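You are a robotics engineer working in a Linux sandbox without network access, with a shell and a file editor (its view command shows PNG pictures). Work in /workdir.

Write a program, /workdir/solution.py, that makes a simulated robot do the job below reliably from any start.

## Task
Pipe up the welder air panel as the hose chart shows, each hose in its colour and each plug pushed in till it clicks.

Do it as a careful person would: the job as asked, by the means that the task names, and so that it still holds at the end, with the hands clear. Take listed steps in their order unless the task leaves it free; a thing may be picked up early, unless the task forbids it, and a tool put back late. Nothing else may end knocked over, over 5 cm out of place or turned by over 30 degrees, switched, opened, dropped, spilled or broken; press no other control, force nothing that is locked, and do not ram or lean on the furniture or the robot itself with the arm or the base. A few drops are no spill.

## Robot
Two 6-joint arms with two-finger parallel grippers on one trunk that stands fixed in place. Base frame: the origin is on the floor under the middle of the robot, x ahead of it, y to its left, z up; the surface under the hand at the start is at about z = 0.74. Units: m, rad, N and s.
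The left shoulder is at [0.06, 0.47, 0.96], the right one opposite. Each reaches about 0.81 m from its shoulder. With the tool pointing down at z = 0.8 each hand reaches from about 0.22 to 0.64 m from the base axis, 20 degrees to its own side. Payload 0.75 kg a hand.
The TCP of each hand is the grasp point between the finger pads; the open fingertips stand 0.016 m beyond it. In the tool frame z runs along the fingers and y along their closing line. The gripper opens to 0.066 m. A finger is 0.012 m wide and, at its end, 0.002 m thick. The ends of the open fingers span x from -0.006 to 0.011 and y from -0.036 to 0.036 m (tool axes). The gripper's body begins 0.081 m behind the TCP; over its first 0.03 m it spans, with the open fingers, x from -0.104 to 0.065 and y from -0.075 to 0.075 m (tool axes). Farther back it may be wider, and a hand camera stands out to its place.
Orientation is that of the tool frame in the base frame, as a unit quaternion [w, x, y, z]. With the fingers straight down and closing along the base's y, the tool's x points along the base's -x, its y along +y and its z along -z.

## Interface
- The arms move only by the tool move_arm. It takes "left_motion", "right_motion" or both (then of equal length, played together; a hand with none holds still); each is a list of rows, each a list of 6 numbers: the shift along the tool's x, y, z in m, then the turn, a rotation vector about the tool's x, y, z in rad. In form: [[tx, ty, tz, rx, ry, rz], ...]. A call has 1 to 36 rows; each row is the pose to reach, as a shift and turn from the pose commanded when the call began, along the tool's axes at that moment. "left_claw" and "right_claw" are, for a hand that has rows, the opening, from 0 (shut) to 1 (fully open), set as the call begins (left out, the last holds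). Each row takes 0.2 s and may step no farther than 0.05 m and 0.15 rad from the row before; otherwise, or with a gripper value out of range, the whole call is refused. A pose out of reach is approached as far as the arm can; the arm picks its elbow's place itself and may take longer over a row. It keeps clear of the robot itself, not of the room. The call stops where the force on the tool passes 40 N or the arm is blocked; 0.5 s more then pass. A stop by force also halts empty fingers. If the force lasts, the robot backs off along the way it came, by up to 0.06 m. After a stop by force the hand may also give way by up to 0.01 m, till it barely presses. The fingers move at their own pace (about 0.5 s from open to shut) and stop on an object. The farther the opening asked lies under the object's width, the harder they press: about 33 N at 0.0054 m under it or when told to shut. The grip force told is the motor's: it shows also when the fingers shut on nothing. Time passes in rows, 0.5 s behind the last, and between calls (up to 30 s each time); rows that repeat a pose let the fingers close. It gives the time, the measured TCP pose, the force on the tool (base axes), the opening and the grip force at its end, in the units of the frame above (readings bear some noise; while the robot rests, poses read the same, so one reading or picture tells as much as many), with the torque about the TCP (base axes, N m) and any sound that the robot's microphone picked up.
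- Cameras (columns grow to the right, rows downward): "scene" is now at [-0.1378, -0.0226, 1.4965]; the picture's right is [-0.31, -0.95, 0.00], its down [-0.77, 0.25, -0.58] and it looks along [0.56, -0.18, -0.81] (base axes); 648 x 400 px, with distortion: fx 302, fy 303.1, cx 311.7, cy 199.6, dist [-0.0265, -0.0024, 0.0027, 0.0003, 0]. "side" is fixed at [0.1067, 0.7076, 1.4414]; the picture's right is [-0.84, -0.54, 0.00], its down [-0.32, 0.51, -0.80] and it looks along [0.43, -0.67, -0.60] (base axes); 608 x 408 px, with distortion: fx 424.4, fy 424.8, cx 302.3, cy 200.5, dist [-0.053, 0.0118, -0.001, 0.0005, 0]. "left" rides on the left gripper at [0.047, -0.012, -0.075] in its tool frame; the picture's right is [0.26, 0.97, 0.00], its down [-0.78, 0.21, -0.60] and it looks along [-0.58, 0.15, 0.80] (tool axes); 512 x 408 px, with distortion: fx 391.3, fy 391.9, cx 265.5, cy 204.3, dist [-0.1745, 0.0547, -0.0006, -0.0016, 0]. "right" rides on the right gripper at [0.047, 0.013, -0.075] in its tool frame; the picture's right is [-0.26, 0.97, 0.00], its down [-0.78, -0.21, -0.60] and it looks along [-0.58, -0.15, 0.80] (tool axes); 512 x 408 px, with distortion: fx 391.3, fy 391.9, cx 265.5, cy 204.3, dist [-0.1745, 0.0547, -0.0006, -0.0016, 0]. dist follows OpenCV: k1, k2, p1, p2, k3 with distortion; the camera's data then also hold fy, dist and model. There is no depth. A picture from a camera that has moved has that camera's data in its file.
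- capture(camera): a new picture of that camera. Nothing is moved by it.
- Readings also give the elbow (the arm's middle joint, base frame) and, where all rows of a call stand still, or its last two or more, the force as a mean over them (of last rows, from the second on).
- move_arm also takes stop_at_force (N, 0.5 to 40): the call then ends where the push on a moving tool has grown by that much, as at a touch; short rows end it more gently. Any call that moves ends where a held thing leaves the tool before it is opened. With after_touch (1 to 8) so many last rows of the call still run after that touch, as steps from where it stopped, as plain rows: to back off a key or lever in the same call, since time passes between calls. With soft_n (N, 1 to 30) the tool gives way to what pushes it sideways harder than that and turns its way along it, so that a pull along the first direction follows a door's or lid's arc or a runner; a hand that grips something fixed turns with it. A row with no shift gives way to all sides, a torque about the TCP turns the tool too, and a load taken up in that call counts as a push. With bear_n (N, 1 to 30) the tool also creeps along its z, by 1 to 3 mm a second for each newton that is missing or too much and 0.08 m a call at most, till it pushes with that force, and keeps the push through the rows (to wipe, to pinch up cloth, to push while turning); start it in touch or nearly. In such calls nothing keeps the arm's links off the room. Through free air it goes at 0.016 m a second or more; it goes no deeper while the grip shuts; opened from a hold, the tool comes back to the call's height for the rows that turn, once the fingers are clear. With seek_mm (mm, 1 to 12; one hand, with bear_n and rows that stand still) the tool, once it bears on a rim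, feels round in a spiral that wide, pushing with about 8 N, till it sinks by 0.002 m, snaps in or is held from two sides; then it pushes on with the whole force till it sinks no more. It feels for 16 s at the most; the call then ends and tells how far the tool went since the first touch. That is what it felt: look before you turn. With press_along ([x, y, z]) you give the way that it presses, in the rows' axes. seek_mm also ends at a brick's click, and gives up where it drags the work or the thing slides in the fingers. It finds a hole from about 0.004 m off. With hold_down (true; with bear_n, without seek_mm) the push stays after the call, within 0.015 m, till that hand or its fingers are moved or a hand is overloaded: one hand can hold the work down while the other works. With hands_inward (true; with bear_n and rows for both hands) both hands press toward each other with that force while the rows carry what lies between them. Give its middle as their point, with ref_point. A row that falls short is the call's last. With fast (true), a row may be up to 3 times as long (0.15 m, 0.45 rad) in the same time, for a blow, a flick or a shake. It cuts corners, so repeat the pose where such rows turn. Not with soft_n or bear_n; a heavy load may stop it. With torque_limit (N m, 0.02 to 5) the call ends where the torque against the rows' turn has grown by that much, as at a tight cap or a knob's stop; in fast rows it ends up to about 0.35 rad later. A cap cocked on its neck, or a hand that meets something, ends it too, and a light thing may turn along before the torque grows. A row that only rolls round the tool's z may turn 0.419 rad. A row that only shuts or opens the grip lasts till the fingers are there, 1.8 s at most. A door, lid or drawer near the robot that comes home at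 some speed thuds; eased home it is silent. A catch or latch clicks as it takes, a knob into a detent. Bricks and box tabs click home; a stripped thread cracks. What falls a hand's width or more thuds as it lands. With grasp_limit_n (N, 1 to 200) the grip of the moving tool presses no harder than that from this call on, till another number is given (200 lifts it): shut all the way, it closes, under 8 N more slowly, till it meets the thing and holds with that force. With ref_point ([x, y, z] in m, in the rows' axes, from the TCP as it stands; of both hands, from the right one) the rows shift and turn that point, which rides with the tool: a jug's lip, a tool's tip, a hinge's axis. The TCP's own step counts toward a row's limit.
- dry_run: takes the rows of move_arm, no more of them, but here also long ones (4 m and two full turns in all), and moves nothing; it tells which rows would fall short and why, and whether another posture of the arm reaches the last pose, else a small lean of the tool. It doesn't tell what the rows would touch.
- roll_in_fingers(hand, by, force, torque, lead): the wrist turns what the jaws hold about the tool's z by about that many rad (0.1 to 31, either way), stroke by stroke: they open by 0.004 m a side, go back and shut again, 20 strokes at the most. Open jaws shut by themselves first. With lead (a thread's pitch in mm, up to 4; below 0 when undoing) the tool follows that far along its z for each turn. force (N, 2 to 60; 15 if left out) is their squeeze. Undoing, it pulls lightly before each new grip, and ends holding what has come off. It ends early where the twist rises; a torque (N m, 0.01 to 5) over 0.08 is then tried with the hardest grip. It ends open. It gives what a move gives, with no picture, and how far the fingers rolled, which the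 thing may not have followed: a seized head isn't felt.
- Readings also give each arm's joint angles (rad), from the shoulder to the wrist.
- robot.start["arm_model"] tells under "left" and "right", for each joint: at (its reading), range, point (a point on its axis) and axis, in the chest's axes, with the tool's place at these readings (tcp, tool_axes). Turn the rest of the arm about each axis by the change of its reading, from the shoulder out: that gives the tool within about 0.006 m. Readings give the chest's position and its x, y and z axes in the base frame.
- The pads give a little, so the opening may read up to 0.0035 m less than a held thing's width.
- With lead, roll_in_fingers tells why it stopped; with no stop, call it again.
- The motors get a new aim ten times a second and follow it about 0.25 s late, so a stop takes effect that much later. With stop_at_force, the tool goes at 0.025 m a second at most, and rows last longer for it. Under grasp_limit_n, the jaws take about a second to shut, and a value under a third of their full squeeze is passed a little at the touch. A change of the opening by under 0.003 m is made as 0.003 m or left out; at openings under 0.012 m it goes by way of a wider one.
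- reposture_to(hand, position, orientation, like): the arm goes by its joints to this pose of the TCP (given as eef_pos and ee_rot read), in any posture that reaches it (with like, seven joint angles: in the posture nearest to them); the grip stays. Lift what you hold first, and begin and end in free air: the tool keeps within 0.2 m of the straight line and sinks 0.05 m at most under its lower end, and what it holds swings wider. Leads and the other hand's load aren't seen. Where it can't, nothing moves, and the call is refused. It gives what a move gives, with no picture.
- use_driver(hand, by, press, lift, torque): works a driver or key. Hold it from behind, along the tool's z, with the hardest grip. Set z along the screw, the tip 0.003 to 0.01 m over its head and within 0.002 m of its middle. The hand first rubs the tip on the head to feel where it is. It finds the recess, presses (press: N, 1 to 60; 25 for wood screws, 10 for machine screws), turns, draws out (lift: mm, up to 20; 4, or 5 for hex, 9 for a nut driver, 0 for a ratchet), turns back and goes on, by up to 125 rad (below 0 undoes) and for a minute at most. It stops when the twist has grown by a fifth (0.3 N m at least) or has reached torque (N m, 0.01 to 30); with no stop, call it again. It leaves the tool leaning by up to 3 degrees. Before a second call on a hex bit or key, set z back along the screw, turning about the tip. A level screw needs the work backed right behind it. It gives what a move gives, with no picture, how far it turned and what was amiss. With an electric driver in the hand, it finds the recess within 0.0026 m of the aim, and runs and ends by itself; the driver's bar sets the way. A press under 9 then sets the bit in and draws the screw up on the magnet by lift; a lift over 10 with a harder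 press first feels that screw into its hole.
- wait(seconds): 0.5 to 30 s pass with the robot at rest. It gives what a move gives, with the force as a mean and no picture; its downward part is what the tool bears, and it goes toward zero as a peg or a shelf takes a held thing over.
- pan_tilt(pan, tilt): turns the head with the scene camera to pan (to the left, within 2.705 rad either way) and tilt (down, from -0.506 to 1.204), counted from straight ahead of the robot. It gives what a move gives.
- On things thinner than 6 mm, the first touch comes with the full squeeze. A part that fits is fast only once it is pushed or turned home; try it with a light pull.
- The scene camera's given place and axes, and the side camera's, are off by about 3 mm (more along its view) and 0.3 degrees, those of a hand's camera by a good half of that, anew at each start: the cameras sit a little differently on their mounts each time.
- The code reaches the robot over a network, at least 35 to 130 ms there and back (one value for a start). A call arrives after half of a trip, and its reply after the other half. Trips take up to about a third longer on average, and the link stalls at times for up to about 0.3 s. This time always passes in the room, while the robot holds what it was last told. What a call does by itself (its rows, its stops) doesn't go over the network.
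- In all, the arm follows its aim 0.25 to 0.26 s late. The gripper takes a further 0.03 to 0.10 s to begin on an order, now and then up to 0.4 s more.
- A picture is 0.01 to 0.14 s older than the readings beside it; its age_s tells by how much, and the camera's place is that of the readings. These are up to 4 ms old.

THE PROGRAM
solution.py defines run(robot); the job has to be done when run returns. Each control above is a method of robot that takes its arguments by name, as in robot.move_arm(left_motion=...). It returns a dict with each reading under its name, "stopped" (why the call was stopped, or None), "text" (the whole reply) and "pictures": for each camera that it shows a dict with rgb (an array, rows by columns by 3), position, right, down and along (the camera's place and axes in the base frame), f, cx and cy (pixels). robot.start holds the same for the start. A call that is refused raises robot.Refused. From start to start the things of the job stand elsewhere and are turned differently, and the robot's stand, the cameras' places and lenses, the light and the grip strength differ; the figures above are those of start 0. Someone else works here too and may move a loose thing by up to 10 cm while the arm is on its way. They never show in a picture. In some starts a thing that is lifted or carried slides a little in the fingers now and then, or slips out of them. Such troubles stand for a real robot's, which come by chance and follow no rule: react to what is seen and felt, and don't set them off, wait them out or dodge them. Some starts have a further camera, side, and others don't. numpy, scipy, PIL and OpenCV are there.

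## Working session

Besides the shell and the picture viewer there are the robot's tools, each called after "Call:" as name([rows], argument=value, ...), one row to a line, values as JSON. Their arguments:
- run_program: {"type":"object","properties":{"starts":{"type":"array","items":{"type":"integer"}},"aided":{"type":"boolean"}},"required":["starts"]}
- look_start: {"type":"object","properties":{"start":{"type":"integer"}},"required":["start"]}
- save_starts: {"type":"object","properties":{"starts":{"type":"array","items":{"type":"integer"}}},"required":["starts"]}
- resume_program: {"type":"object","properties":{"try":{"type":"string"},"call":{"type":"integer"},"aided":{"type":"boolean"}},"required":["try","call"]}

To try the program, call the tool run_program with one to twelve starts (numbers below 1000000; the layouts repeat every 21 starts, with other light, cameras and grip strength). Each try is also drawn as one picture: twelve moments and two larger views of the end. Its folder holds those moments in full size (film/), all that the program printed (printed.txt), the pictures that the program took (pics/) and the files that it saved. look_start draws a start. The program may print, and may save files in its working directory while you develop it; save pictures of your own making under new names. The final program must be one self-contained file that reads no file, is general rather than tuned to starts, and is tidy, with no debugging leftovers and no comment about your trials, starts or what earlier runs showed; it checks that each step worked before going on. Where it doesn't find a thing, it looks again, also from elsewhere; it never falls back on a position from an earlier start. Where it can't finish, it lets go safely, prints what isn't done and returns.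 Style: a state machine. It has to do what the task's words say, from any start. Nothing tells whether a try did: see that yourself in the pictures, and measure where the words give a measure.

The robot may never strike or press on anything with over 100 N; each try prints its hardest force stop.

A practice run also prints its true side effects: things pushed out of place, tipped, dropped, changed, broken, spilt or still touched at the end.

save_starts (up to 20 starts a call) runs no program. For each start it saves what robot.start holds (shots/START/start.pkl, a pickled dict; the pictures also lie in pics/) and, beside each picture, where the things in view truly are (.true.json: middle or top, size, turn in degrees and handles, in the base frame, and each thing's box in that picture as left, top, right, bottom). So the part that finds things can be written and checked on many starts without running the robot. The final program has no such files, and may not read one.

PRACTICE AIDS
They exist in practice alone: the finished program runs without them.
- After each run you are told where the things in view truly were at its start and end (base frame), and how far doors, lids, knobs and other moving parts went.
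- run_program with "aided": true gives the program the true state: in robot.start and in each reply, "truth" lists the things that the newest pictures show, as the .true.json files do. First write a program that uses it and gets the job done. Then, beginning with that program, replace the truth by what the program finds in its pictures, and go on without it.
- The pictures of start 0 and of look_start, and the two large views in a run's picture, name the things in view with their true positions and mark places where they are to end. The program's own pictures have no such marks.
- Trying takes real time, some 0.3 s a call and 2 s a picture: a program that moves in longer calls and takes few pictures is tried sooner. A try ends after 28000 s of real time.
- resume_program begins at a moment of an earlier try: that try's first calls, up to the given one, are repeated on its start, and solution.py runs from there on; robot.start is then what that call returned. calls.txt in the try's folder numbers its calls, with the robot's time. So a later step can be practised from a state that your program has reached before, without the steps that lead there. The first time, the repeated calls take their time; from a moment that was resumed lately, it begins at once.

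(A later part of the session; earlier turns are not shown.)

```bash
cd /workdir/dev; cat tail.py; cat tr.py
```

```text
# ---- development recorder ----
import pickle as _pk, time as _tm, traceback as _tb
_inner_run = run
_LIMIT = LIMIT_PLACEHOLDER
_REC = None
def _n(v, k=1000, d=1): return '[' + ' '.join('%.*f' % (d, k * x) for x in np.ravel(v)) + ']'
def _show(p): return '%s %s yaw %.0f pitch %.0f s %.2f' % (p.colour, _n(p.seam), np.degrees(np.arctan2(p.axis[1], p.axis[0])), np.degrees(np.arcsin(p.axis[2])), p.score)
class _Rec:
    def __init__(s, robot):
        s._r = robot; s.start = robot.start; s.Refused = robot.Refused; s.log = []; s.clock = 0; s.views = {}; s.truth = []; s.job = None; s.f = None
        s._add('start', {}, robot.start)
    def _add(s, name, kw, r):
        d = {k: v for k, v in r.items() if k != 'pictures'}
        d['pictures'] = {c: {k: (v if k != 'rgb' else cv2.imencode('.png', v)[1].tobytes()) for k, v in p.items()} for c, p in r.get('pictures', {}).items()}
        s.log.append((name, kw, d)); s.clock = r.get('clock', s.clock)
        if name == 'capture': s.truth = [t for t in r.get('truth', []) if 'plug' in t['name']]
    def __getattr__(s, name):
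        f = getattr(s._r, name)
        def g(**kw):
            r = f(**kw); s._add(name, kw, r)
            ex = [l for l in r['text'].split(chr(10)) if not l.startswith(('clock', 'left_', 'right_', 'chest', 'head', 'taken', 'stops so far')) and 'allow a turn' not in l]
            if ex or name != 'move_arm' and kw.get('camera') not in HANDS: print('    #%d' % (len(s.log) - 1), name, kw.get('camera', ''), ' | '.join(ex))
            return r
        return g
def _true(p):
    T = [t for t in _REC.truth if np.linalg.norm(np.array(t['centre']) - p.seam) < 0.02]
    if not T: return ''
    t = min(T, key=lambda t: np.linalg.norm(np.array(t['centre']) - p.seam)); a = heading(np.radians(t['yaw'] + 90), np.radians(90 - t['tilt']))
    return ' TRUE d%s yaw %.0f pitch %.0f' % (_n(p.seam - np.array(t['centre']) + 0.001 * a), (t['yaw'] + 270) % 360 - 180, 90 - t['tilt'])
def _wrap(cls, name, after=None, before=None):
    f = getattr(cls, name)
    def g(self, *a, **k):
        if before:
            r = before(self, *a, **k)
            if r is not None: return r
        r = f(self, *a, **k)
        if after: after(self, r, *a, **k)
        return r
    setattr(cls, name, g)
def _state(name):
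    def b(j):
        _REC.job = j
        if name == 'choose' and (_LIMIT < 16 and sum(e.seated for e in j.ends) >= _LIMIT or _REC.clock > 85 * _LIMIT + 60): return State.FINISH
        p = j.plan
        print('%s %s t=%.0f #%d' % (name.upper(), '%s%d' % (j.end.colour, j.end.port) if name != 'choose' and j.end else '', _REC.clock, len(_REC.log) - 1), ('%s b%d tilt %.2f roll %.2f skew %.1f open %.0f cost %.1f at %s%s' % (p.arm.hand[0], p.branch, p.tilt, p.roll, p.skew, p.opening * 1000, p.cost, _loc(j.end.plug), (' leash %.0f' % (p.leash * 1000) if p.leash else '') + ('' if j.step is None else ' land %s over 0' % _loc(j.step.landing)))) if name == 'grasp' else 'roll %.2f' % j.roll if name == 'align' else '')
    _wrap(Job, name, before=b)
def _loc(p): return '%s/%.0f/%.0f s%.2f' % (_n(_REC.job.panel.local(p.seam) + [0, 0, PORT_HEIGHT], d=0), np.degrees(np.arctan2(p.axis[1], p.axis[0])), np.degrees(np.arcsin(p.axis[2])), p.score)
for _s in State:
    if _s is not State.DONE: _state(_s.name.lower())
def _moved(a, r, goals, **k):
    g = goals[-1]
    print('    move', a.hand[0], _n(g[:3, 3], d=0), 'err', _n((a.tool - g)[:3, 3]), 'F', _n(a.force, 1, 0), 'gap %.1f' % (a.gap * 1000), 'q', _n(a.joints, 1, 2))
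_wrap(Arm, 'move', _moved)
def _gave(a, r, force, point): _REC.f = np.linalg.norm(force)
_wrap(Arm, 'give', _gave)
def _slid(a, r, goal, lead, pulse=False):
    if a.held is None: return print('    feel err', _n((a.tool - goal)[:3, 3]), 'z %.1f' % (1000 * a.tool[2, 3]), 'F', _n(a.force, 1, 0))
    print('    push tip', _n(_REC.job.tip_error()), 'F', _n(a.force, 1), 'gap %.1f' % (a.gap * 1000), 'f %s' % ('%.0f' % _REC.f if _REC.f is not None else '-')); _REC.f = None
_wrap(Arm, 'slide', _slid)
def _looked(a, v, hidden=()):
    j = _REC.job; i = len(_REC.log) - 1
    _REC.views[i] = dict(frame=v.frame, tool=v.tool, gap=a.gap, hand=a.hand, panel=a.calibration.state[:4].copy(), state=a.calibration.state.copy(), held=a.held and (a.held.colour, a.held.seam, a.held.axis, a.held.score), seated=[(e.colour, e.port) for e in j.ends if e.seated], end=j.end and (j.end.colour, j.end.port))
    print('  #%d look rings %s' % (i, [int(r) for r in v.rings]), '' if a.held is None else 'held %s pitch %.1f yaw %.1f s %.2f tip %s%s' % (_n(a.held.at(GRIP_STATION) - GRIP), np.degrees(np.arctan2(a.held.axis[2], -a.held.axis[0]) - j.plan.tilt), np.degrees(a.held.axis[1]), a.held.score, _n(j.tip_error()), _true(a.held.moved(v.tool))))
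_wrap(Arm, 'look', _looked)
def _noted(j, r, view, colours=None):
    for e in j.ends:
        if e.view is view: print('      %s%d' % ('*' if e is j.end else ' ', e.port), e.colour, _loc(e.plug), 'SEATED' if e.seated else '', _true(e.plug))
_wrap(Job, 'note', _noted)
_wrap(Arm, 'grip', lambda a, r, o: print('    grip gap %.1f' % (a.gap * 1000), 'force', _REC.log[-1][2].get(a.hand + '_gripper_force')))
_fip = find_in_port
def find_in_port(view, colour, panel, port):
    p = _fip(view, colour, panel, port)
    print('      NOTE port %d %s' % (port, colour), 'none' if p is None else 'depth %.1f s%.2f' % (1000 * (panel.depth(p, port) - SEATED_DEPTH), p.score))
    return p
EXTRA_PLACEHOLDER
def run(robot):
    import sys
    global _REC
    _REC = rec = _Rec(robot); t = _tm.time(); out = sys.stdout; sys.stdout = open('trace.txt', 'w'); np.set_printoptions(suppress=True, linewidth=200); err = ''
    try:
        _inner_run(rec)
        rec.capture(camera='scene')
    except Exception:
        print(_tb.format_exc()); err = _tb.format_exc()[-300:]
    finally:
        _pk.dump(rec.log, open('log.pkl', 'wb')); _pk.dump(rec.views, open('views.pkl', 'wb')); sys.stdout.close(); sys.stdout = out
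        print('NOT' if not all(e.seated for e in rec.job.ends) else 'ALL', 'seated', sum(e.seated for e in rec.job.ends), 'setbacks', sum(e.setbacks for e in rec.job.ends), 'clock %.0f real %.0f' % (rec.clock, _tm.time() - t), err)
import sys,re
# compact trace: tr.py RUN [from_t to_t] ; env V=1 for push details
import os
V=int(os.environ.get('V',0))
run=sys.argv[1]; lo,hi=(float(sys.argv[2]),float(sys.argv[3])) if len(sys.argv)>3 else (0,1e9)
t=0; out=['']; push=[]; last=''; heard=''
def flush():
    global push,heard
    if not push: return
    if V: out.append('   '+' '.join('%s(%s,%s)f%s/%d'%p for p in push)+heard)
    else:
        g=[p for p in push if p[3]=='-']; q=[p for p in push if p[3]!='-']
        if q: out[-1]+=' {%s,%s>%s f%s/%d%s}'%(*(g[-1][1:3] if g else '??'),q[-1][0],q[-1][3],max(p[4] for p in q),heard)
    push=[]; heard=''
for l in open('/workdir/runs/%s/trace.txt'%run):
    l=l.rstrip(); m=re.search(r' t=(\d+) #',l)
    if m: t=int(m.group(1))
    if not lo<=t<=hi: continue
    s=l.strip()
    if s.startswith('push tip'):
        m=re.match(r'push tip \[(\S+) (\S+) (\S+)\] F \[(\S+) .* f (\S+)',s); push.append((m.group(1),m.group(2),m.group(3),m.group(5),-float(m.group(4)))); continue
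    if 'move_arm' in s and push: heard+=(' '+s.split('heard:')[1].split('|')[0].strip()[:12] if 'heard' in s else '')+(' STOP' if 'stopped' in s else ''); continue
    if s.startswith(('RELEASE','ALIGN','RECOVER','PULL','SET_DOWN')) or re.match(r'[a-z_]+, ',s): flush()
    if s.startswith('GRASP'): out.append(s[6:200].replace('tilt ','').replace('roll ','r').replace('skew ','k').replace('open ','o').replace('cost ','c'))
    elif s.startswith('NOTE'): out[-1]+=' ['+s[10:].replace('depth ','')+']'
    elif s.startswith(('SET_DOWN','Traceback','File','INSPECT','Not done: no')) or 'Error' in s: out.append(' '+s[:140])
    elif re.match(r'[a-z_]+, ',s): out.append(' !t=%d #%s '%(t,last)+s[:120].replace('plug for port ','#'))
    elif s.startswith('grip gap') and 'force 0.' not in s: out[-1]+=' g'+s.split()[2]
    elif s.startswith('#') and 'look' in s:
        last=s.split()[0][1:]
        if 'held' in s and V: out.append('   '+s.replace('look rings ','')[:150])
    elif s.startswith('*') and V: out.append('   '+s[:130])
    elif 'move_arm' in s: out[-1]+=' <'+s.replace('move_arm','')[:150]+'>'
res=[]
for l in out:
    l=re.sub(r' land (\[.*?\])/(\S+?)/\S+ s0.00 over (\d+)',r' >\1o\3',l); l=re.sub(r'<#(\d+)\s+stopped in row (\d+).*?(\d+ N|>|$)>?',r'<#\1 stop r\2>',l)
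    l=re.sub(r'( \[\d+ \w+ none\])+',' [none]',l); l=re.sub(r': stopped in row.*','',l); l=re.sub(r', \w+ #\d+:',':',l); l=l.replace(' r0.00','').replace(' k0.0','').replace(' o27','').replace(' b1','').replace(' snap','!')
    l=re.sub(r' ?\(the readings[^>]*>?','',l); l=l[:24] if 'INSPECT' in l else l
    key=re.sub(r'[\d.]+','',l)
    if res and key==res[-1][0] and not re.match(r'\w',l): res[-1][2]+=1
    else: res.append([key,l[:200],1])
print('\n'.join(l+(' x%d'%n if n>1 else '') for _,l,n in res))
```

```bash
cd /workdir/dev; for n in 50 51 52 53; do echo "=== $n"; python tr.py 014_start$n | sed 's/\]o0/]/; s/ \[[0-9]* [a-z]* [-0-9.]* s[0-9.]*\]//g' | cut -c1-150; done
```

```text
=== 50

red1 t=39 #21 l 0.00 c0.0 at [-80 428 7]/12/1 s0.99 leash 97 >[-140 395 8] g5.3
red15 t=69 #40 r 0.00 c0.4 at [-92 -211 7]/-9/1 s0.99 leash 115 >[-140 -395 8] g4.8
green10 t=102 #58 r 0.00 c2.0 at [-62 59 6]/-11/0 s0.97 leash 85 >[-140 -115 8] g4.7
blue0 t=137 #77 l 0.55 r0.06 c0.8 at [-53 263 7]/-12/1 s0.97 >[-50 252 8] g14.5 {-1.3,0.4>16.0 f24/14!}
blue3 t=170 #109 l 0.55 r0.12 k0.2 o32 c3.6 at [-61 244 7]/-37/0 s0.97 g15.0 {0.2,-0.1>16.6 f32/15!}
black6 t=215 #142 r 0.00 c0.0 at [-68 -73 6]/-18/0 s0.92 leash 97 >[-140 -75 8] g4.6
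yellow4 t=246 #161 r 0.00 c0.0 at [-168 142 8]/11/1 s0.96 leash 103 >[-140 -5 8] g4.6
yellow4 t=279 #179 l 0.55 r-0.06 o21 c3.5 at [-140 44 8]/-5/0 s0.99 >[-55 61 8] g14.9 {-0.0,-1.4>15.1 f32/15!}
yellow7 t=319 #211 r 0.45 r0.12 c2.4 at [-113 18 7]/-63/-0 s0.99 g14.6 {0.6,-0.2>15.6 f41/17 STOP}
yellow7 t=354 #244 r 0.65 c0.2 at [-15 21 51]/-0/-2 s0.82 g14.6 <#252   heard:!> {?,?>15.4 f27/-1}
black5 t=375 #259 r 0.65 c1.7 at [-132 -89 7]/-4/1 s0.79 >[-71 -13 8] g14.6 {-1.3,0.1>17.9 f41/14!}
black6 t=426 #298 r 0.85 r-0.12 o21 c11.5 at [-27 170 8]/40/-0 s0.86 g0.0
 !t=426 #298 grasp: the fingers closed to 0.0 mm
black6 t=444 #309 r 0.25 c5.4 at [-30 181 7]/48/1 s0.85 leash 97 g5.2
 SET_DOWN black6 t=452 #318 <#319 stop r9>
black6 t=474 #333 r 0.25 c2.3 at [-30 129 7]/33/-1 s0.80 leash 73 g4.7
 SET_DOWN black6 t=482 #341 <#342 stop r11> <#343   heard: thud>
black6 t=496 #350 r 0.65 c2.9 at [-29 79 7]/5/1 s0.78 g14.9 {0.6,-0.5>15.7 f41/12} [none]
black6 t=528 #380 r 0.65 c0.4 at [-15 62 49]/1/0 s0.74 g14.6 <#387 stop r3>
 !t=534 #380 align: the move was stopped
black6 t=544 #394 r 0.65 c0.4 at [-21 63 49]/0/1 s0.81 g14.3 {?,?>16.9 f37/16 STOP!}
green8 t=568 #412 r 0.65 r-0.12 o21 c6.2 at [-126 -170 7]/2/3 s0.90 >[-63 -141 8] g15.6
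 !t=568 #412 grasp: the fingers closed to 15.6 mm
green10 t=627 #445 r 0.00 c1.1 at [-184 -246 8]/147/-1 s0.57 leash 73 >[-140 -165 8] g0.0
 !t=627 #445 grasp: the fingers closed to 0.0 mm
 !t=641 #456 approach: the plug is not where it was x2
green10 t=678 #468 r 0.00 c7.0 at [-270 -303 7]/76/-3 s0.90 leash 67 >[-140 -115 8] g0.0
 !t=678 #468 grasp: the fingers closed to 0.0 mm
 !t=684 #493 find: the plug was not found x8
red2 t=1060 #644 l 0.55 o21 c6.2 at [-135 444 6]/16/1 s0.97 >[-71 385 7] g14.6 {-0.6,0.1>15.9 f32/13!}
red1 t=1096 #676 l 0.25 r-0.12 k-0.2 o32 c10.2 at [-77 376 6]/43/0 s0.98 g14.5 {0.3,-0.3>15.8 f41/11}
red1 t=1129 #707 l 0.65 c0.2 at [-14 309 49]/-1/1 s0.87 g14.6 <#715   heard:! | stopped in row 5 (left hand): the force on the tool passed its limit a
 !t=1157 #726 approach: there is no room for the fingers
 !t=1157 #746 find: the plug was not found x5
 !t=1380 #832 approach: there is no room for the fingers x2
 !t=1414 #868 find: the plug was not found
=== 51

red2 t=42 #21 l 0.00 c0.1 at [-178 332 7]/-18/0 s0.93 leash 97 >[-140 445 8] g5.3
red2 t=67 #38 l 0.00 c0.0 at [-137 387 8]/2/0 s0.94 leash 97 >[-140 445 8] g4.6
blue3 t=96 #56 l 0.00 c0.0 at [-126 205 7]/3/1 s0.97 leash 97 >[-140 485 8] g4.6
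red15 t=132 #75 r 0.00 c0.0 at [-94 -163 8]/20/1 s1.00 leash 97 >[-140 -435 8] g4.6
green8 t=167 #93 r 0.00 c6.1 at [-113 82 8]/-14/6 s0.91 leash 109 >[-140 -165 8] g2.6
red2 t=204 #112 l 0.65 c0.3 at [-124 345 6]/1/1 s0.97 >[-48 355 8] g14.9
 !t=213 #123 carry: the plug sits badly in the fingers
 SET_DOWN red2 t=216 #123
red2 t=237 #132 l 0.65 r0.06 c0.5 at [-119 344 7]/-2/2 s0.98 >[-47 355 8] g14.5
 !t=246 #132 carry: the hand did not arrive
 SET_DOWN red2 t=249 #142
yellow7 t=278 #154 r 0.55 c0.0 at [-74 136 8]/31/1 s1.00 >[-56 130 8] g14.9 {-0.1,-0.3>15.2 f24/15!}
yellow4 t=317 #185 l 0.55 r-0.12 k-0.2 o32 c3.1 at [-74 141 7]/43/1 s0.99 g14.9 {0.6,0.2>16.4 f32/15!}
black5 t=360 #217 r 0.65 c4.7 at [-114 -28 7]/-34/0 s0.68 >[-64 -3 8] g14.5 {1.0,-0.4>15.5 f41/15 STOP}
black5 t=404 #252 l 0.65 r-0.24 c0.9 at [-14 117 49]/1/-0 s0.74 g14.5 <#260   heard:!> {?,?>15.7 f27/10}
black6 t=458 #283 r 0.00 c8.3 at [-28 19 7]/-22/-1 s0.87 leash 121 g0.0
 !t=458 #283 grasp: the fingers closed to 0.0 mm
black6 t=508 #312 r 0.65 r0.12 c24.6 at [-27 19 7]/-21/1 s0.60 g14.9 {0.8,-1.5>15.8 f41/23 STOP}
black6 t=544 #345 r 0.45 c4.1 at [-18 62 51]/1/-1 s0.67 g14.5 {0.1,-0.5>14.1 f48/21 STOP STOP} [none]
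black6 t=574 #375 r 0.55 c1.5 at [-15 63 50]/1/-0 s0.71 g14.5 {?,?>16.8 f48/0! STOP}
red15 t=599 #393 r 0.00 c0.2 at [-130 -488 8]/-17/1 s1.01 leash 97 >[-140 -395 8] g5.3
 !t=629 #412 approach: there is no room for the fingers
blue14 t=642 #416 r 0.00 c0.0 at [-80 -301 8]/22/2 s1.02 leash 97 >[-140 -475 8] g5.3
green8 t=674 #434 r 0.65 c0.2 at [-134 -104 7]/2/1 s0.96 >[-40 -111 8] g14.2
 !t=682 #444 carry: the plug sits badly in the fingers
 SET_DOWN green8 t=684 #444
green8 t=703 #453 r 0.65 c0.3 at [-127 -104 7]/5/2 s0.98 >[-48 -121 8] g14.9 {-0.3,-0.2>15.5 f32/14!}
green10 t=736 #483 r 0.55 c0.2 at [-121 -182 7]/-66/0 s0.92 g14.9 {0.7,0.0>18.0 f41/15!}
yellow9 t=774 #516 r 0.65 r-0.06 k-0.2 o32 c2.1 at [-66 -222 8]/6/0 s0.99 >[-71 -193 7] g14.9
 !t=782 #526 carry: the plug sits badly in the fingers
 SET_DOWN yellow9 t=785 #526
yellow9 t=806 #535 r 0.55 r0.06 k0.2 o32 c9.4 at [-70 -187 7]/33/1 s0.98 >[-55 -173 7] g14.5 {-0.4,-0.3>15.8 f32/14!}
yellow11 t=844 #566 r 0.50 c27.5 at [-29 -104 7]/-38/-24 s0.98 leash 79 g5.0
 SET_DOWN yellow11 t=849 #571 <#572   heard: pop | stopped in row 10 (right hand): the force on the tool passed its limit at 40 N
 !t=861 #581 approach: the plug is not where it was x5
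yellow11 t=921 #615 r 0.50 k0.4 c7.9 at [-27 -130 7]/-51/-4 s0.74 leash 43 g4.0
 SET_DOWN yellow11 t=930 #624
yellow11 t=946 #631 r 0.55 c0.3 at [-131 -188 10]/-88/-17 s0.95 g14.9 {0.9,-0.1>16.9 f32/14!}
red12 t=985 #665 r b-1 0.75 r-0.06 o21 c8.4 at [-136 -415 9]/-2/1 s0.89 >[-71 -343 7] g14.5
 !t=992 #673 carry: the plug sits badly in the fingers
 SET_DOWN red12 t=996 #673
red2 t=1027 #690 l 0.65 r0.06 c0.9 at [-114 339 6]/-7/2 s0.97 >[-55 365 7] g14.9 {-0.5,0.3>16.8 f32/13!}
red1 t=1061 #721 l 0.65 r-0.06 c0.7 at [-48 383 7]/38/2 s0.94 g14.5 {-1.0,-0.5>16.5 f41/15!}
 !t=1103 #758 approach: there is no room for the fingers x3
red12 t=1140 #776 r 0.00 c3.7 at [-181 -392 7]/22/1 s0.95 leash 121 >[-140 -355 7] g4.6
red12 t=1169 #793 r b-1 0.75 o21 c8.9 at [-135 -405 8]/-14/2 s0.90 >[-71 -343 7] g14.2
 !t=1176 #802 carry: the plug sits badly in the fingers
 SET_DOWN red12 t=1180 #802
 !t=1195 #812 approach: the plug is not where it was
red12 t=1214 #818 r 0.45 r0.12 c13.2 at [-128 -374 8]/19/9 s0.86 >[-63 -333 7] g0.0
 !t=1214 #818 grasp: the fingers closed to 0.0 mm
red12 t=1234 #829 r 0.65 r0.06 k0.2 o32 c13.3 at [-125 -372 9]/19/8 s0.84 >[-63 -333 7] g5.3
 !t=1234 #829 grasp: the fingers closed to 5.3 mm
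blue3 t=1256 #844 l 0.55 r0.12 o21 c6.2 at [-141 417 8]/-3/-0 s0.96 >[-71 343 7] g14.5 {-0.3,-0.7>17.8 f41/13!}
blue0 t=1292 #875 l 0.65 r-0.06 k-0.2 o32 c5.3 at [-29 290 8]/21/1 s0.93 g0.0
 !t=1292 #875 grasp: the fingers closed to 0.0 mm
blue0 t=1305 #884 l 0.65 r-0.12 o21 c6.2 at [-29 290 7]/20/1 s0.93 g14.5 {-0.8,-0.2>16.7 f41/10}
blue0 t=1337 #913 l 0.65 r0.24 c0.7 at [-17 351 50]/1/-0 s0.88 g14.5 {-0.5,0.1>18.0 f37/11!}
red12 t=1370 #941 r 0.45 r-0.12 k0.2 o26 c10.6 at [-116 -341 9]/65/10 s0.82 >[-55 -323 7] g14.2
 !t=1377 #950 carry: the plug sits badly in the fingers
 SET_DOWN red12 t=1383 #950
red15 t=1405 #957 r 0.65 r0.06 c4.1 at [-72 -383 7]/22/1 s0.97 >[-28 -311 7] g14.5
 !t=1412 #966 carry: the plug sits badly in the fingers
 SET_DOWN red15 t=1415 #966
=== 52

red2 t=44 #21 l 0.00 c4.5 at [-168 322 7]/13/-0 s1.01 leash 61 >[-140 445 8] g0.0
 !t=44 #21 grasp: the fingers closed to 0.0 mm
red2 t=62 #33 l 0.00 c2.5 at [-170 325 7]/8/0 s1.02 leash 67 >[-140 445 8] g4.8
blue0 t=99 #54 l 0.00 c0.0 at [-133 243 8]/-21/1 s0.98 leash 97 >[-140 525 8] g4.4
blue14 t=133 #74 r 0.00 c0.0 at [-66 -403 8]/18/2 s0.95 leash 97 >[-140 -475 8] g5.2
red15 t=168 #93 r 0.00 c1.1 at [-162 -123 7]/40/-1 s0.98 leash 121 >[-140 -365 8] g4.0
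yellow4 t=204 #112 l 0.00 c0.0 at [-101 169 7]/-30/0 s0.99 leash 97 >[-140 115 8] g5.2
yellow9 t=240 #132 r 0.00 c0.0 at [-153 -269 7]/-77/-1 s0.90 leash 97 >[-140 -195 8] g4.8
green8 t=273 #150 r 0.25 c1.4 at [-87 30 8]/13/1 s0.95 leash 109 >[-140 -115 8] g5.2
yellow7 t=313 #170 l 0.65 c0.7 at [-141 138 8]/4/0 s0.96 >[-55 131 8] g14.8 {-1.0,-1.2>16.4 f41/14!}
yellow4 t=352 #202 l 0.55 c0.0 at [-119 164 7]/58/1 s0.99 g14.4 {-1.1,0.2>17.2 f41/15!}
red2 t=394 #235 l 0.55 r-0.12 c2.1 at [-154 333 7]/-46/0 s1.00 >[-48 355 8] g14.4
 !t=408 #249 align: the plug sits badly in the fingers
 SET_DOWN red2 t=411 #249
black5 t=436 #258 l 0.65 r-0.12 c4.4 at [-45 -25 7]/-2/1 s0.75 >[-71 -13 8] g14.8 {0.1,-0.7>17.8 f41/13!}
black6 t=476 #289 l 0.45 c3.4 at [-89 -34 7]/-54/-0 s0.76 g14.8 {-1.2,-1.0>17.8 f32/16!}
green8 t=522 #323 r 0.65 o21 c2.5 at [-136 -147 7]/-8/1 s0.94 >[-55 -131 8] g14.4
 !t=530 #333 carry: the plug sits badly in the fingers
 SET_DOWN green8 t=534 #333
green8 t=550 #340 r 0.65 o21 c3.2 at [-133 -144 8]/-7/0 s0.90 >[-48 -121 8] g14.4 {1.1,0.5>18.1 f41/17!}
 !t=593 #380 approach: the plug is not where it was
green10 t=614 #389 r 0.25 c2.5 at [-23 -10 7]/33/-1 s0.81 leash 79 g4.8
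 SET_DOWN green10 t=622 #397
 !t=632 #404 approach: the plug is not where it was
green10 t=648 #410 r 0.65 r0.06 c0.4 at [-26 -77 7]/-1/1 s0.94 g14.8 {0.2,-0.5>16.7 f32/12!}
yellow9 t=683 #439 r 0.65 c0.2 at [-136 -201 7]/-2/1 s0.94 >[-63 -183 8] g14.4 {0.2,-0.5>15.7 f24/12!}
yellow11 t=716 #467 r 0.35 r0.06 c2.2 at [-126 -216 7]/-69/1 s0.98 g14.4 {0.4,-0.2>15.4 f32/16!}
red2 t=759 #500 l 0.55 r-0.06 c2.1 at [-151 336 7]/-45/0 s0.98 >[-55 365 7] g14.8
 !t=768 #510 carry: the plug sits badly in the fingers
 SET_DOWN red2 t=773 #510
red12 t=798 #520 r 0.55 r-0.06 o21 c8.6 at [-140 -303 7]/1/1 s0.86 >[-40 -303 7] g14.8 {0.9,0.5>16.8 f32/16!}
red15 t=834 #554 r 0.25 c4.8 at [-22 -172 7]/39/-4 s0.71 leash 97 g4.8
 SET_DOWN red15 t=843 #562
red15 t=858 #569 r 0.55 c1.1 at [-83 -323 7]/-28/1 s0.97 g14.8 {0.7,0.6>14.8 f24/15!}
red2 t=896 #599 l 0.55 r-0.06 k-0.2 o32 c2.4 at [-149 338 7]/-44/0 s0.98 >[-55 365 7] g14.8
 !t=904 #609 carry: the plug sits badly in the fingers
 SET_DOWN red2 t=910 #609
red2 t=927 #616 l 0.00 c3.5 at [-122 404 7]/1/-2 s1.01 leash 61 >[-140 355 7] g4.4
red2 t=956 #632 l 0.55 r0.12 k0.2 o26 c5.5 at [-134 417 6]/4/2 s1.00 >[-71 385 7] g14.4
 !t=964 #642 carry: the plug sits badly in the fingers
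 SET_DOWN red2 t=967 #642
red2 t=978 #648 l 0.65 r0.06 c0.9 at [-66 274 7]/9/1 s0.98 >[-32 335 7] g14.8
 !t=986 #658 carry: the plug sits badly in the fingers
 SET_DOWN red2 t=989 #658
blue13 t=1009 #670 r b-1 0.75 c3.4 at [-133 -492 9]/-3/1 s0.90 >[-71 -385 7] g14.4 {0.9,0.1>14.1 f24/14!}
blue14 t=1044 #698 r 0.35 r0.06 c4.9 at [-133 -403 7]/-65/1 s0.96 g14.4 {-0.1,-0.8>16.5 f32/14!}
red2 t=1083 #729 l 0.55 r0.12 c8.3 at [-65 278 7]/9/-0 s0.98 >[-28 315 7] g14.8
 !t=1093 #743 align: the plug sits badly in the fingers
 SET_DOWN red2 t=1096 #743 g24.0
red2 t=1113 #752 l 0.65 r0.06 c0.8 at [-160 309 7]/85/2 s1.00 >[-28 315 7] g14.4 {-0.2,0.1>17.1 f32/15!}
red1 t=1150 #784 l 0.25 c2.8 at [-20 268 8]/31/-0 s0.99 leash 85 g4.0
 SET_DOWN red1 t=1160 #793
red1 t=1176 #800 l 0.55 c1.0 at [-121 365 8]/82/-5 s0.97 g14.4 {0.4,-0.0>17.0 f32/16!}
blue3 t=1215 #831 l b-1 0.75 o21 c7.1 at [-143 479 8]/8/1 s0.94 >[-71 343 7] g14.4
 !t=1222 #840 carry: the plug sits badly in the fingers
 SET_DOWN blue3 t=1226 #840 <#843   heard: thud, thud>
 !t=1235 #864 find: the plug was not found x6
=== 53

red12 t=49 #23 r 0.00 c2.6 at [-49 -116 7]/-14/0 s0.97 leash 115 >[-140 -525 8] g4.8
green10 t=84 #42 r 0.00 c0.8 at [-150 31 8]/2/0 s0.96 leash 103 >[-140 -115 8] g4.6
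blue3 t=139 #71 l 0.00 c0.0 at [-151 221 8]/25/3 s0.98 leash 97 >[-140 445 8] g4.8
red2 t=170 #89 l 0.00 c0.1 at [-137 319 8]/10/1 s0.98 leash 97 >[-140 485 8] g4.8
yellow7 t=213 #113 l 0.65 c0.5 at [-304 116 9]/-153/5 s0.97 >[-48 121 8] g14.6 <#123 stop r36>
 !t=222 #113 carry: the move was stopped
 SET_DOWN yellow7 t=230 #123
 !t=244 #149 find: the plug was not found
yellow7 t=308 #155 l 0.00 c0.0 at [-320 126 9]/-165/-4 s0.81 leash 97 >[-140 245 8] g2.9
black5 t=344 #174 l 0.55 c0.1 at [-90 -28 7]/-16/0 s0.76 >[-63 -3 8] g14.6 {-0.5,0.2>17.0 f32/17!}
black6 t=389 #212 l 0.65 r-0.12 k-0.2 o32 c3.5 at [-48 190 7]/60/1 s0.75 g14.4 {-1.5,0.5>17.3 f32/15!}
green8 t=435 #245 r 0.65 c0.8 at [-134 -133 8]/-3/1 s0.93 >[-56 -131 8] g14.6 {0.7,-0.4>16.5 f41/15}
green8 t=468 #275 r 0.65 r0.24 c1.1 at [-15 -21 50]/2/-2 s0.88 g14.6 <#283   heard:!> {?,?>14.3 f27/6}
green10 t=486 #290 r 0.65 r0.06 c0.6 at [-43 -112 7]/-25/-0 s0.94 g14.6 {-0.0,0.1>14.4 f41/12 STOP}
green10 t=519 #321 r 0.55 r0.24 c0.4 at [-14 -117 49]/1/-1 s0.81 g14.9 {?,?>16.1 f48/13}
yellow9 t=556 #348 r 0.65 r-0.06 k-0.2 o32 c2.6 at [-99 -213 8]/25/1 s1.01 >[-71 -193 8] g14.9 {0.3,-0.4>15.1 f24/14!}
yellow11 t=589 #377 r 0.55 r0.06 c0.3 at [-114 -215 8]/-63/-0 s0.92 g14.4 {0.0,0.4>16.9 f41/20!}
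blue13 t=628 #409 r 0.55 r0.12 k0.2 o32 c3.6 at [-145 -321 6]/25/2 s1.00 >[-40 -345 8] g14.4
 !t=637 #420 carry: the plug sits badly in the fingers
 SET_DOWN blue13 t=643 #420
blue13 t=652 #426 r 0.55 c0.3 at [-53 -259 7]/-3/0 s0.96 >[-55 -365 8] g14.2
 !t=660 #437 carry: the plug sits badly in the fingers
 SET_DOWN blue13 t=663 #437
blue13 t=676 #444 r 0.65 c0.7 at [-41 -263 7]/3/1 s0.95 >[-40 -345 8] g14.6 {0.1,-0.1>15.3 f32/14!}
blue14 t=710 #475 r 0.00 c0.1 at [-94 -383 8]/-49/-0 s0.98 leash 55 g4.3
 SET_DOWN blue14 t=717 #483
 !t=726 #490 approach: the plug is not where it was x2
blue14 t=753 #502 r 0.25 k0.4 c2.5 at [-25 -362 7]/-23/1 s0.95 leash 55 g4.6
 SET_DOWN blue14 t=760 #510
 !t=770 #517 approach: the plug is not where it was
blue14 t=788 #523 r 0.75 r0.06 c2.0 at [-25 -364 8]/-22/0 s0.86 g14.4 {0.1,0.9>15.7 f24/16!}
yellow7 t=835 #562 l 0.00 c1.9 at [-151 342 9]/23/-2 s0.93 leash 115 >[-140 195 8] g4.3
yellow7 t=866 #581 l 0.65 c0.5 at [-87 267 7]/17/1 s0.99 >[-71 151 8] g0.0
 !t=866 #581 grasp: the fingers closed to 0.0 mm
yellow4 t=892 #599 l 0.00 c2.6 at [-78 359 8]/22/-1 s0.93 leash 79 >[-140 195 8] g5.0
yellow7 t=921 #616 l 0.65 c0.5 at [-113 174 7]/-1/1 s0.95 >[-71 151 8] g14.9 {0.5,0.4>16.1 f32/16!}
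yellow4 t=955 #647 l 0.45 r-0.06 c1.3 at [-137 188 7]/73/2 s0.99 g14.4 {0.0,0.4>16.8 f32/14!}
blue3 t=991 #678 l 0.65 r0.06 o21 c5.3 at [-104 371 8]/17/1 s0.98 >[-63 333 8] g14.6 {0.0,0.3>17.9 f32/17!}
blue0 t=1024 #708 l 0.55 c1.1 at [-76 378 7]/48/1 s0.98 g14.6 {0.2,0.5>17.8 f32/18!}
red12 t=1060 #740 r 0.55 r0.06 k0.2 o32 c1.8 at [-120 -471 7]/15/2 s0.98 >[-71 -343 8] g14.4
 !t=1068 #750 carry: the plug sits badly in the fingers
 SET_DOWN red12 t=1074 #750
red2 t=1096 #760 l b-1 0.75 r0.06 o21 c5.2 at [-129 412 7]/8/1 s0.93 >[-63 375 8] g14.4 {0.6,-0.0>14.0 f32/16!}
red1 t=1133 #792 l 0.35 r-0.06 c2.5 at [-122 412 7]/63/2 s0.96 g14.6 {-0.3,-0.7>16.8 f32/18!}
red12 t=1173 #825 r 0.55 r-0.06 c0.8 at [-137 -436 8]/49/1 s0.99 >[-71 -343 8] g14.6
 !t=1181 #836 carry: the plug sits badly in the fingers
 SET_DOWN red12 t=1188 #836
red12 t=1210 #845 r 0.55 r0.06 c0.3 at [-135 -436 7]/49/1 s0.98 >[-71 -343 8] g14.6
 !t=1219 #856 carry: the plug sits badly in the fingers
 SET_DOWN red12 t=1225 #856
red12 t=1246 #864 r 0.55 c0.0 at [-132 -440 7]/50/1 s0.99 >[-71 -343 8] g14.6 {0.9,0.1>15.8 f24/14!}
red15 t=1282 #894 r 0.25 r-0.06 c4.4 at [-158 -335 9]/-98/-16 s0.96 g14.4
 SET_DOWN red15 t=1290 #902
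red15 t=1304 #909 r 0.35 r0.06 c2.1 at [-128 -352 9]/-81/-15 s0.95 g14.9 {-0.5,-0.4>17.3 f41/16! STOP}
 INSPECT  t=1333 #937 [n
```

```bash
cd /workdir/runs; for n in 42 43 44 45 46 47 48 49 50 51 52 53; do grep -B1 "sits badly" 014_start$n/trace.txt | grep -v '^--' | grep look | sed "s/^ */$n /; s/look rings//" | cut -c1-170; done
```

```text
42 #132  [1, 3] held [-2.5 0.2 7.6] pitch 0.1 yaw -2.9 s 0.91 tip [-22.6 -6.5 1.5]
42 #356  [6, 8] held [2.6 -0.1 9.4] pitch 0.1 yaw -8.2 s 0.70 tip [-24.3 -8.5 -0.9]
43 #102  [0] held [6.3 0.8 2.2] pitch -0.1 yaw 0.5 s 0.76 tip [-32.1 -3.2 0.1]
43 #195  [0, 1, 3] held [3.4 1.7 1.6] pitch -2.9 yaw -0.2 s 0.75 tip [-30.2 -3.5 4.4]
43 #292  [6, 8] held [3.5 1.3 -1.9] pitch -2.1 yaw -1.3 s 0.55 tip [-12.2 -7.4 -0.1]
43 #430  [9] held [4.5 1.8 0.4] pitch 0.3 yaw 0.7 s 0.74 tip [-34.3 6.3 0.8]
45 #163  [0] held [5.6 1.0 1.9] pitch -0.4 yaw -0.5 s 0.77 tip [-32.6 -4.1 1.6]
45 #183  [0] held [7.8 1.2 0.8] pitch -0.9 yaw 0.0 s 0.76 tip [-34.2 -2.9 2.8]
45 #220  [7, 9] held [3.3 1.1 1.6] pitch -2.2 yaw -0.5 s 0.75 tip [-29.2 -2.5 2.5]
45 #260  [7, 9] held [4.1 1.1 1.7] pitch -1.4 yaw 0.4 s 0.76 tip [-29.6 -2.9 1.9]
45 #669  [6] held [-1.7 0.8 9.6] pitch -0.7 yaw -0.2 s 0.79 tip [-22.5 -3.4 -3.5]
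46 #166  [7, 9] held [6.2 0.5 -0.2] pitch -0.7 yaw -0.6 s 0.77 tip [-31.5 -3.8 0.6]
46 #491  [13] held [4.3 -0.4 1.2] pitch -0.5 yaw 0.2 s 0.72 tip [-31.7 4.6 3.5]
46 #515  [13] held [6.1 -0.6 1.0] pitch -0.3 yaw 1.0 s 0.77 tip [-33.2 5.0 2.0]
47 #280  [7] held [14.8 2.5 -13.0] pitch -3.1 yaw -0.9 s 0.76 tip [-47.4 6.2 8.3]
48 #324  [6, 8] held [-1.7 1.4 7.5] pitch -1.4 yaw 1.5 s 0.76 tip [-22.3 -0.5 -0.5]
48 #634  [3] held [4.7 1.1 0.3] pitch 0.0 yaw 0.7 s 0.73 tip [-31.5 -1.0 1.7]
51 #123  [2, 4] held [8.2 0.3 -1.6] pitch 1.0 yaw -0.5 s 0.78 tip [-36.9 -4.2 2.8]
51 #444  [8] held [3.9 -1.1 1.6] pitch -0.8 yaw 0.1 s 0.76 tip [-31.0 3.1 0.2]
51 #526  [9] held [3.4 -1.0 1.8] pitch -0.0 yaw -0.9 s 0.77 tip [-29.5 3.1 0.9]
51 #673  [12, 14, 15] held [4.5 -0.8 0.9] pitch 1.0 yaw -0.6 s 0.87 tip [-30.8 5.6 1.0]
51 #802  [12, 14, 15] held [3.2 -0.7 2.5] pitch 2.3 yaw 0.4 s 0.82 tip [-29.3 5.7 -1.4]
51 #950  [12, 15] held [3.7 -0.7 3.7] pitch 7.9 yaw 0.6 s 0.77 tip [-29.2 2.8 -2.4]
51 #966  [13, 15] held [4.5 -0.9 2.1] pitch -0.8 yaw -0.3 s 0.75 tip [-31.1 7.9 2.9]
52 #249  [0, 2] held [5.0 2.7 1.0] pitch -0.8 yaw 0.7 s 0.77 tip [-8.4 -2.3 1.1]
52 #333  [8] held [5.0 -1.6 1.2] pitch -0.9 yaw 0.1 s 0.76 tip [-30.6 0.8 -1.6]
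52 #510  [2] held [5.0 2.4 1.9] pitch 0.5 yaw 1.2 s 0.75 tip [-31.9 -1.4 1.6]
52 #609  [2] held [3.3 2.6 2.6] pitch -0.4 yaw -0.3 s 0.78 tip [-30.3 -2.7 2.1]
52 #642  [2] held [4.6 2.6 1.9] pitch 1.1 yaw 0.2 s 0.75 tip [-32.7 -1.5 2.8]
52 #658  [0, 2] held [3.8 2.5 1.5] pitch -0.9 yaw 0.0 s 0.74 tip [-31.7 -2.6 3.3]
52 #743  [0, 2] held [4.6 2.6 1.2] pitch -1.0 yaw 0.6 s 0.77 tip [-9.2 -2.0 1.0]
52 #840  [3] held [5.4 2.3 0.1] pitch 1.7 yaw 0.2 s 0.86 tip [-32.0 -4.0 0.9]
53 #420  [13] held [7.9 -0.8 1.7] pitch 0.0 yaw -2.0 s 0.82 tip [-35.0 2.2 3.8]
53 #437  [13] held [3.1 -0.9 2.4] pitch -1.3 yaw 0.5 s 0.77 tip [-29.5 4.1 3.1]
53 #750  [12] held [7.1 -0.6 1.6] pitch 0.9 yaw -1.4 s 0.80 tip [-33.6 1.8 0.1]
53 #836  [12] held [5.5 -0.5 1.2] pitch 1.4 yaw -1.9 s 0.73 tip [-31.7 2.0 2.7]
53 #856  [12] held [4.6 -0.5 1.1] pitch 0.6 yaw -0.5 s 0.77 tip [-33.0 2.4 3.6]
```

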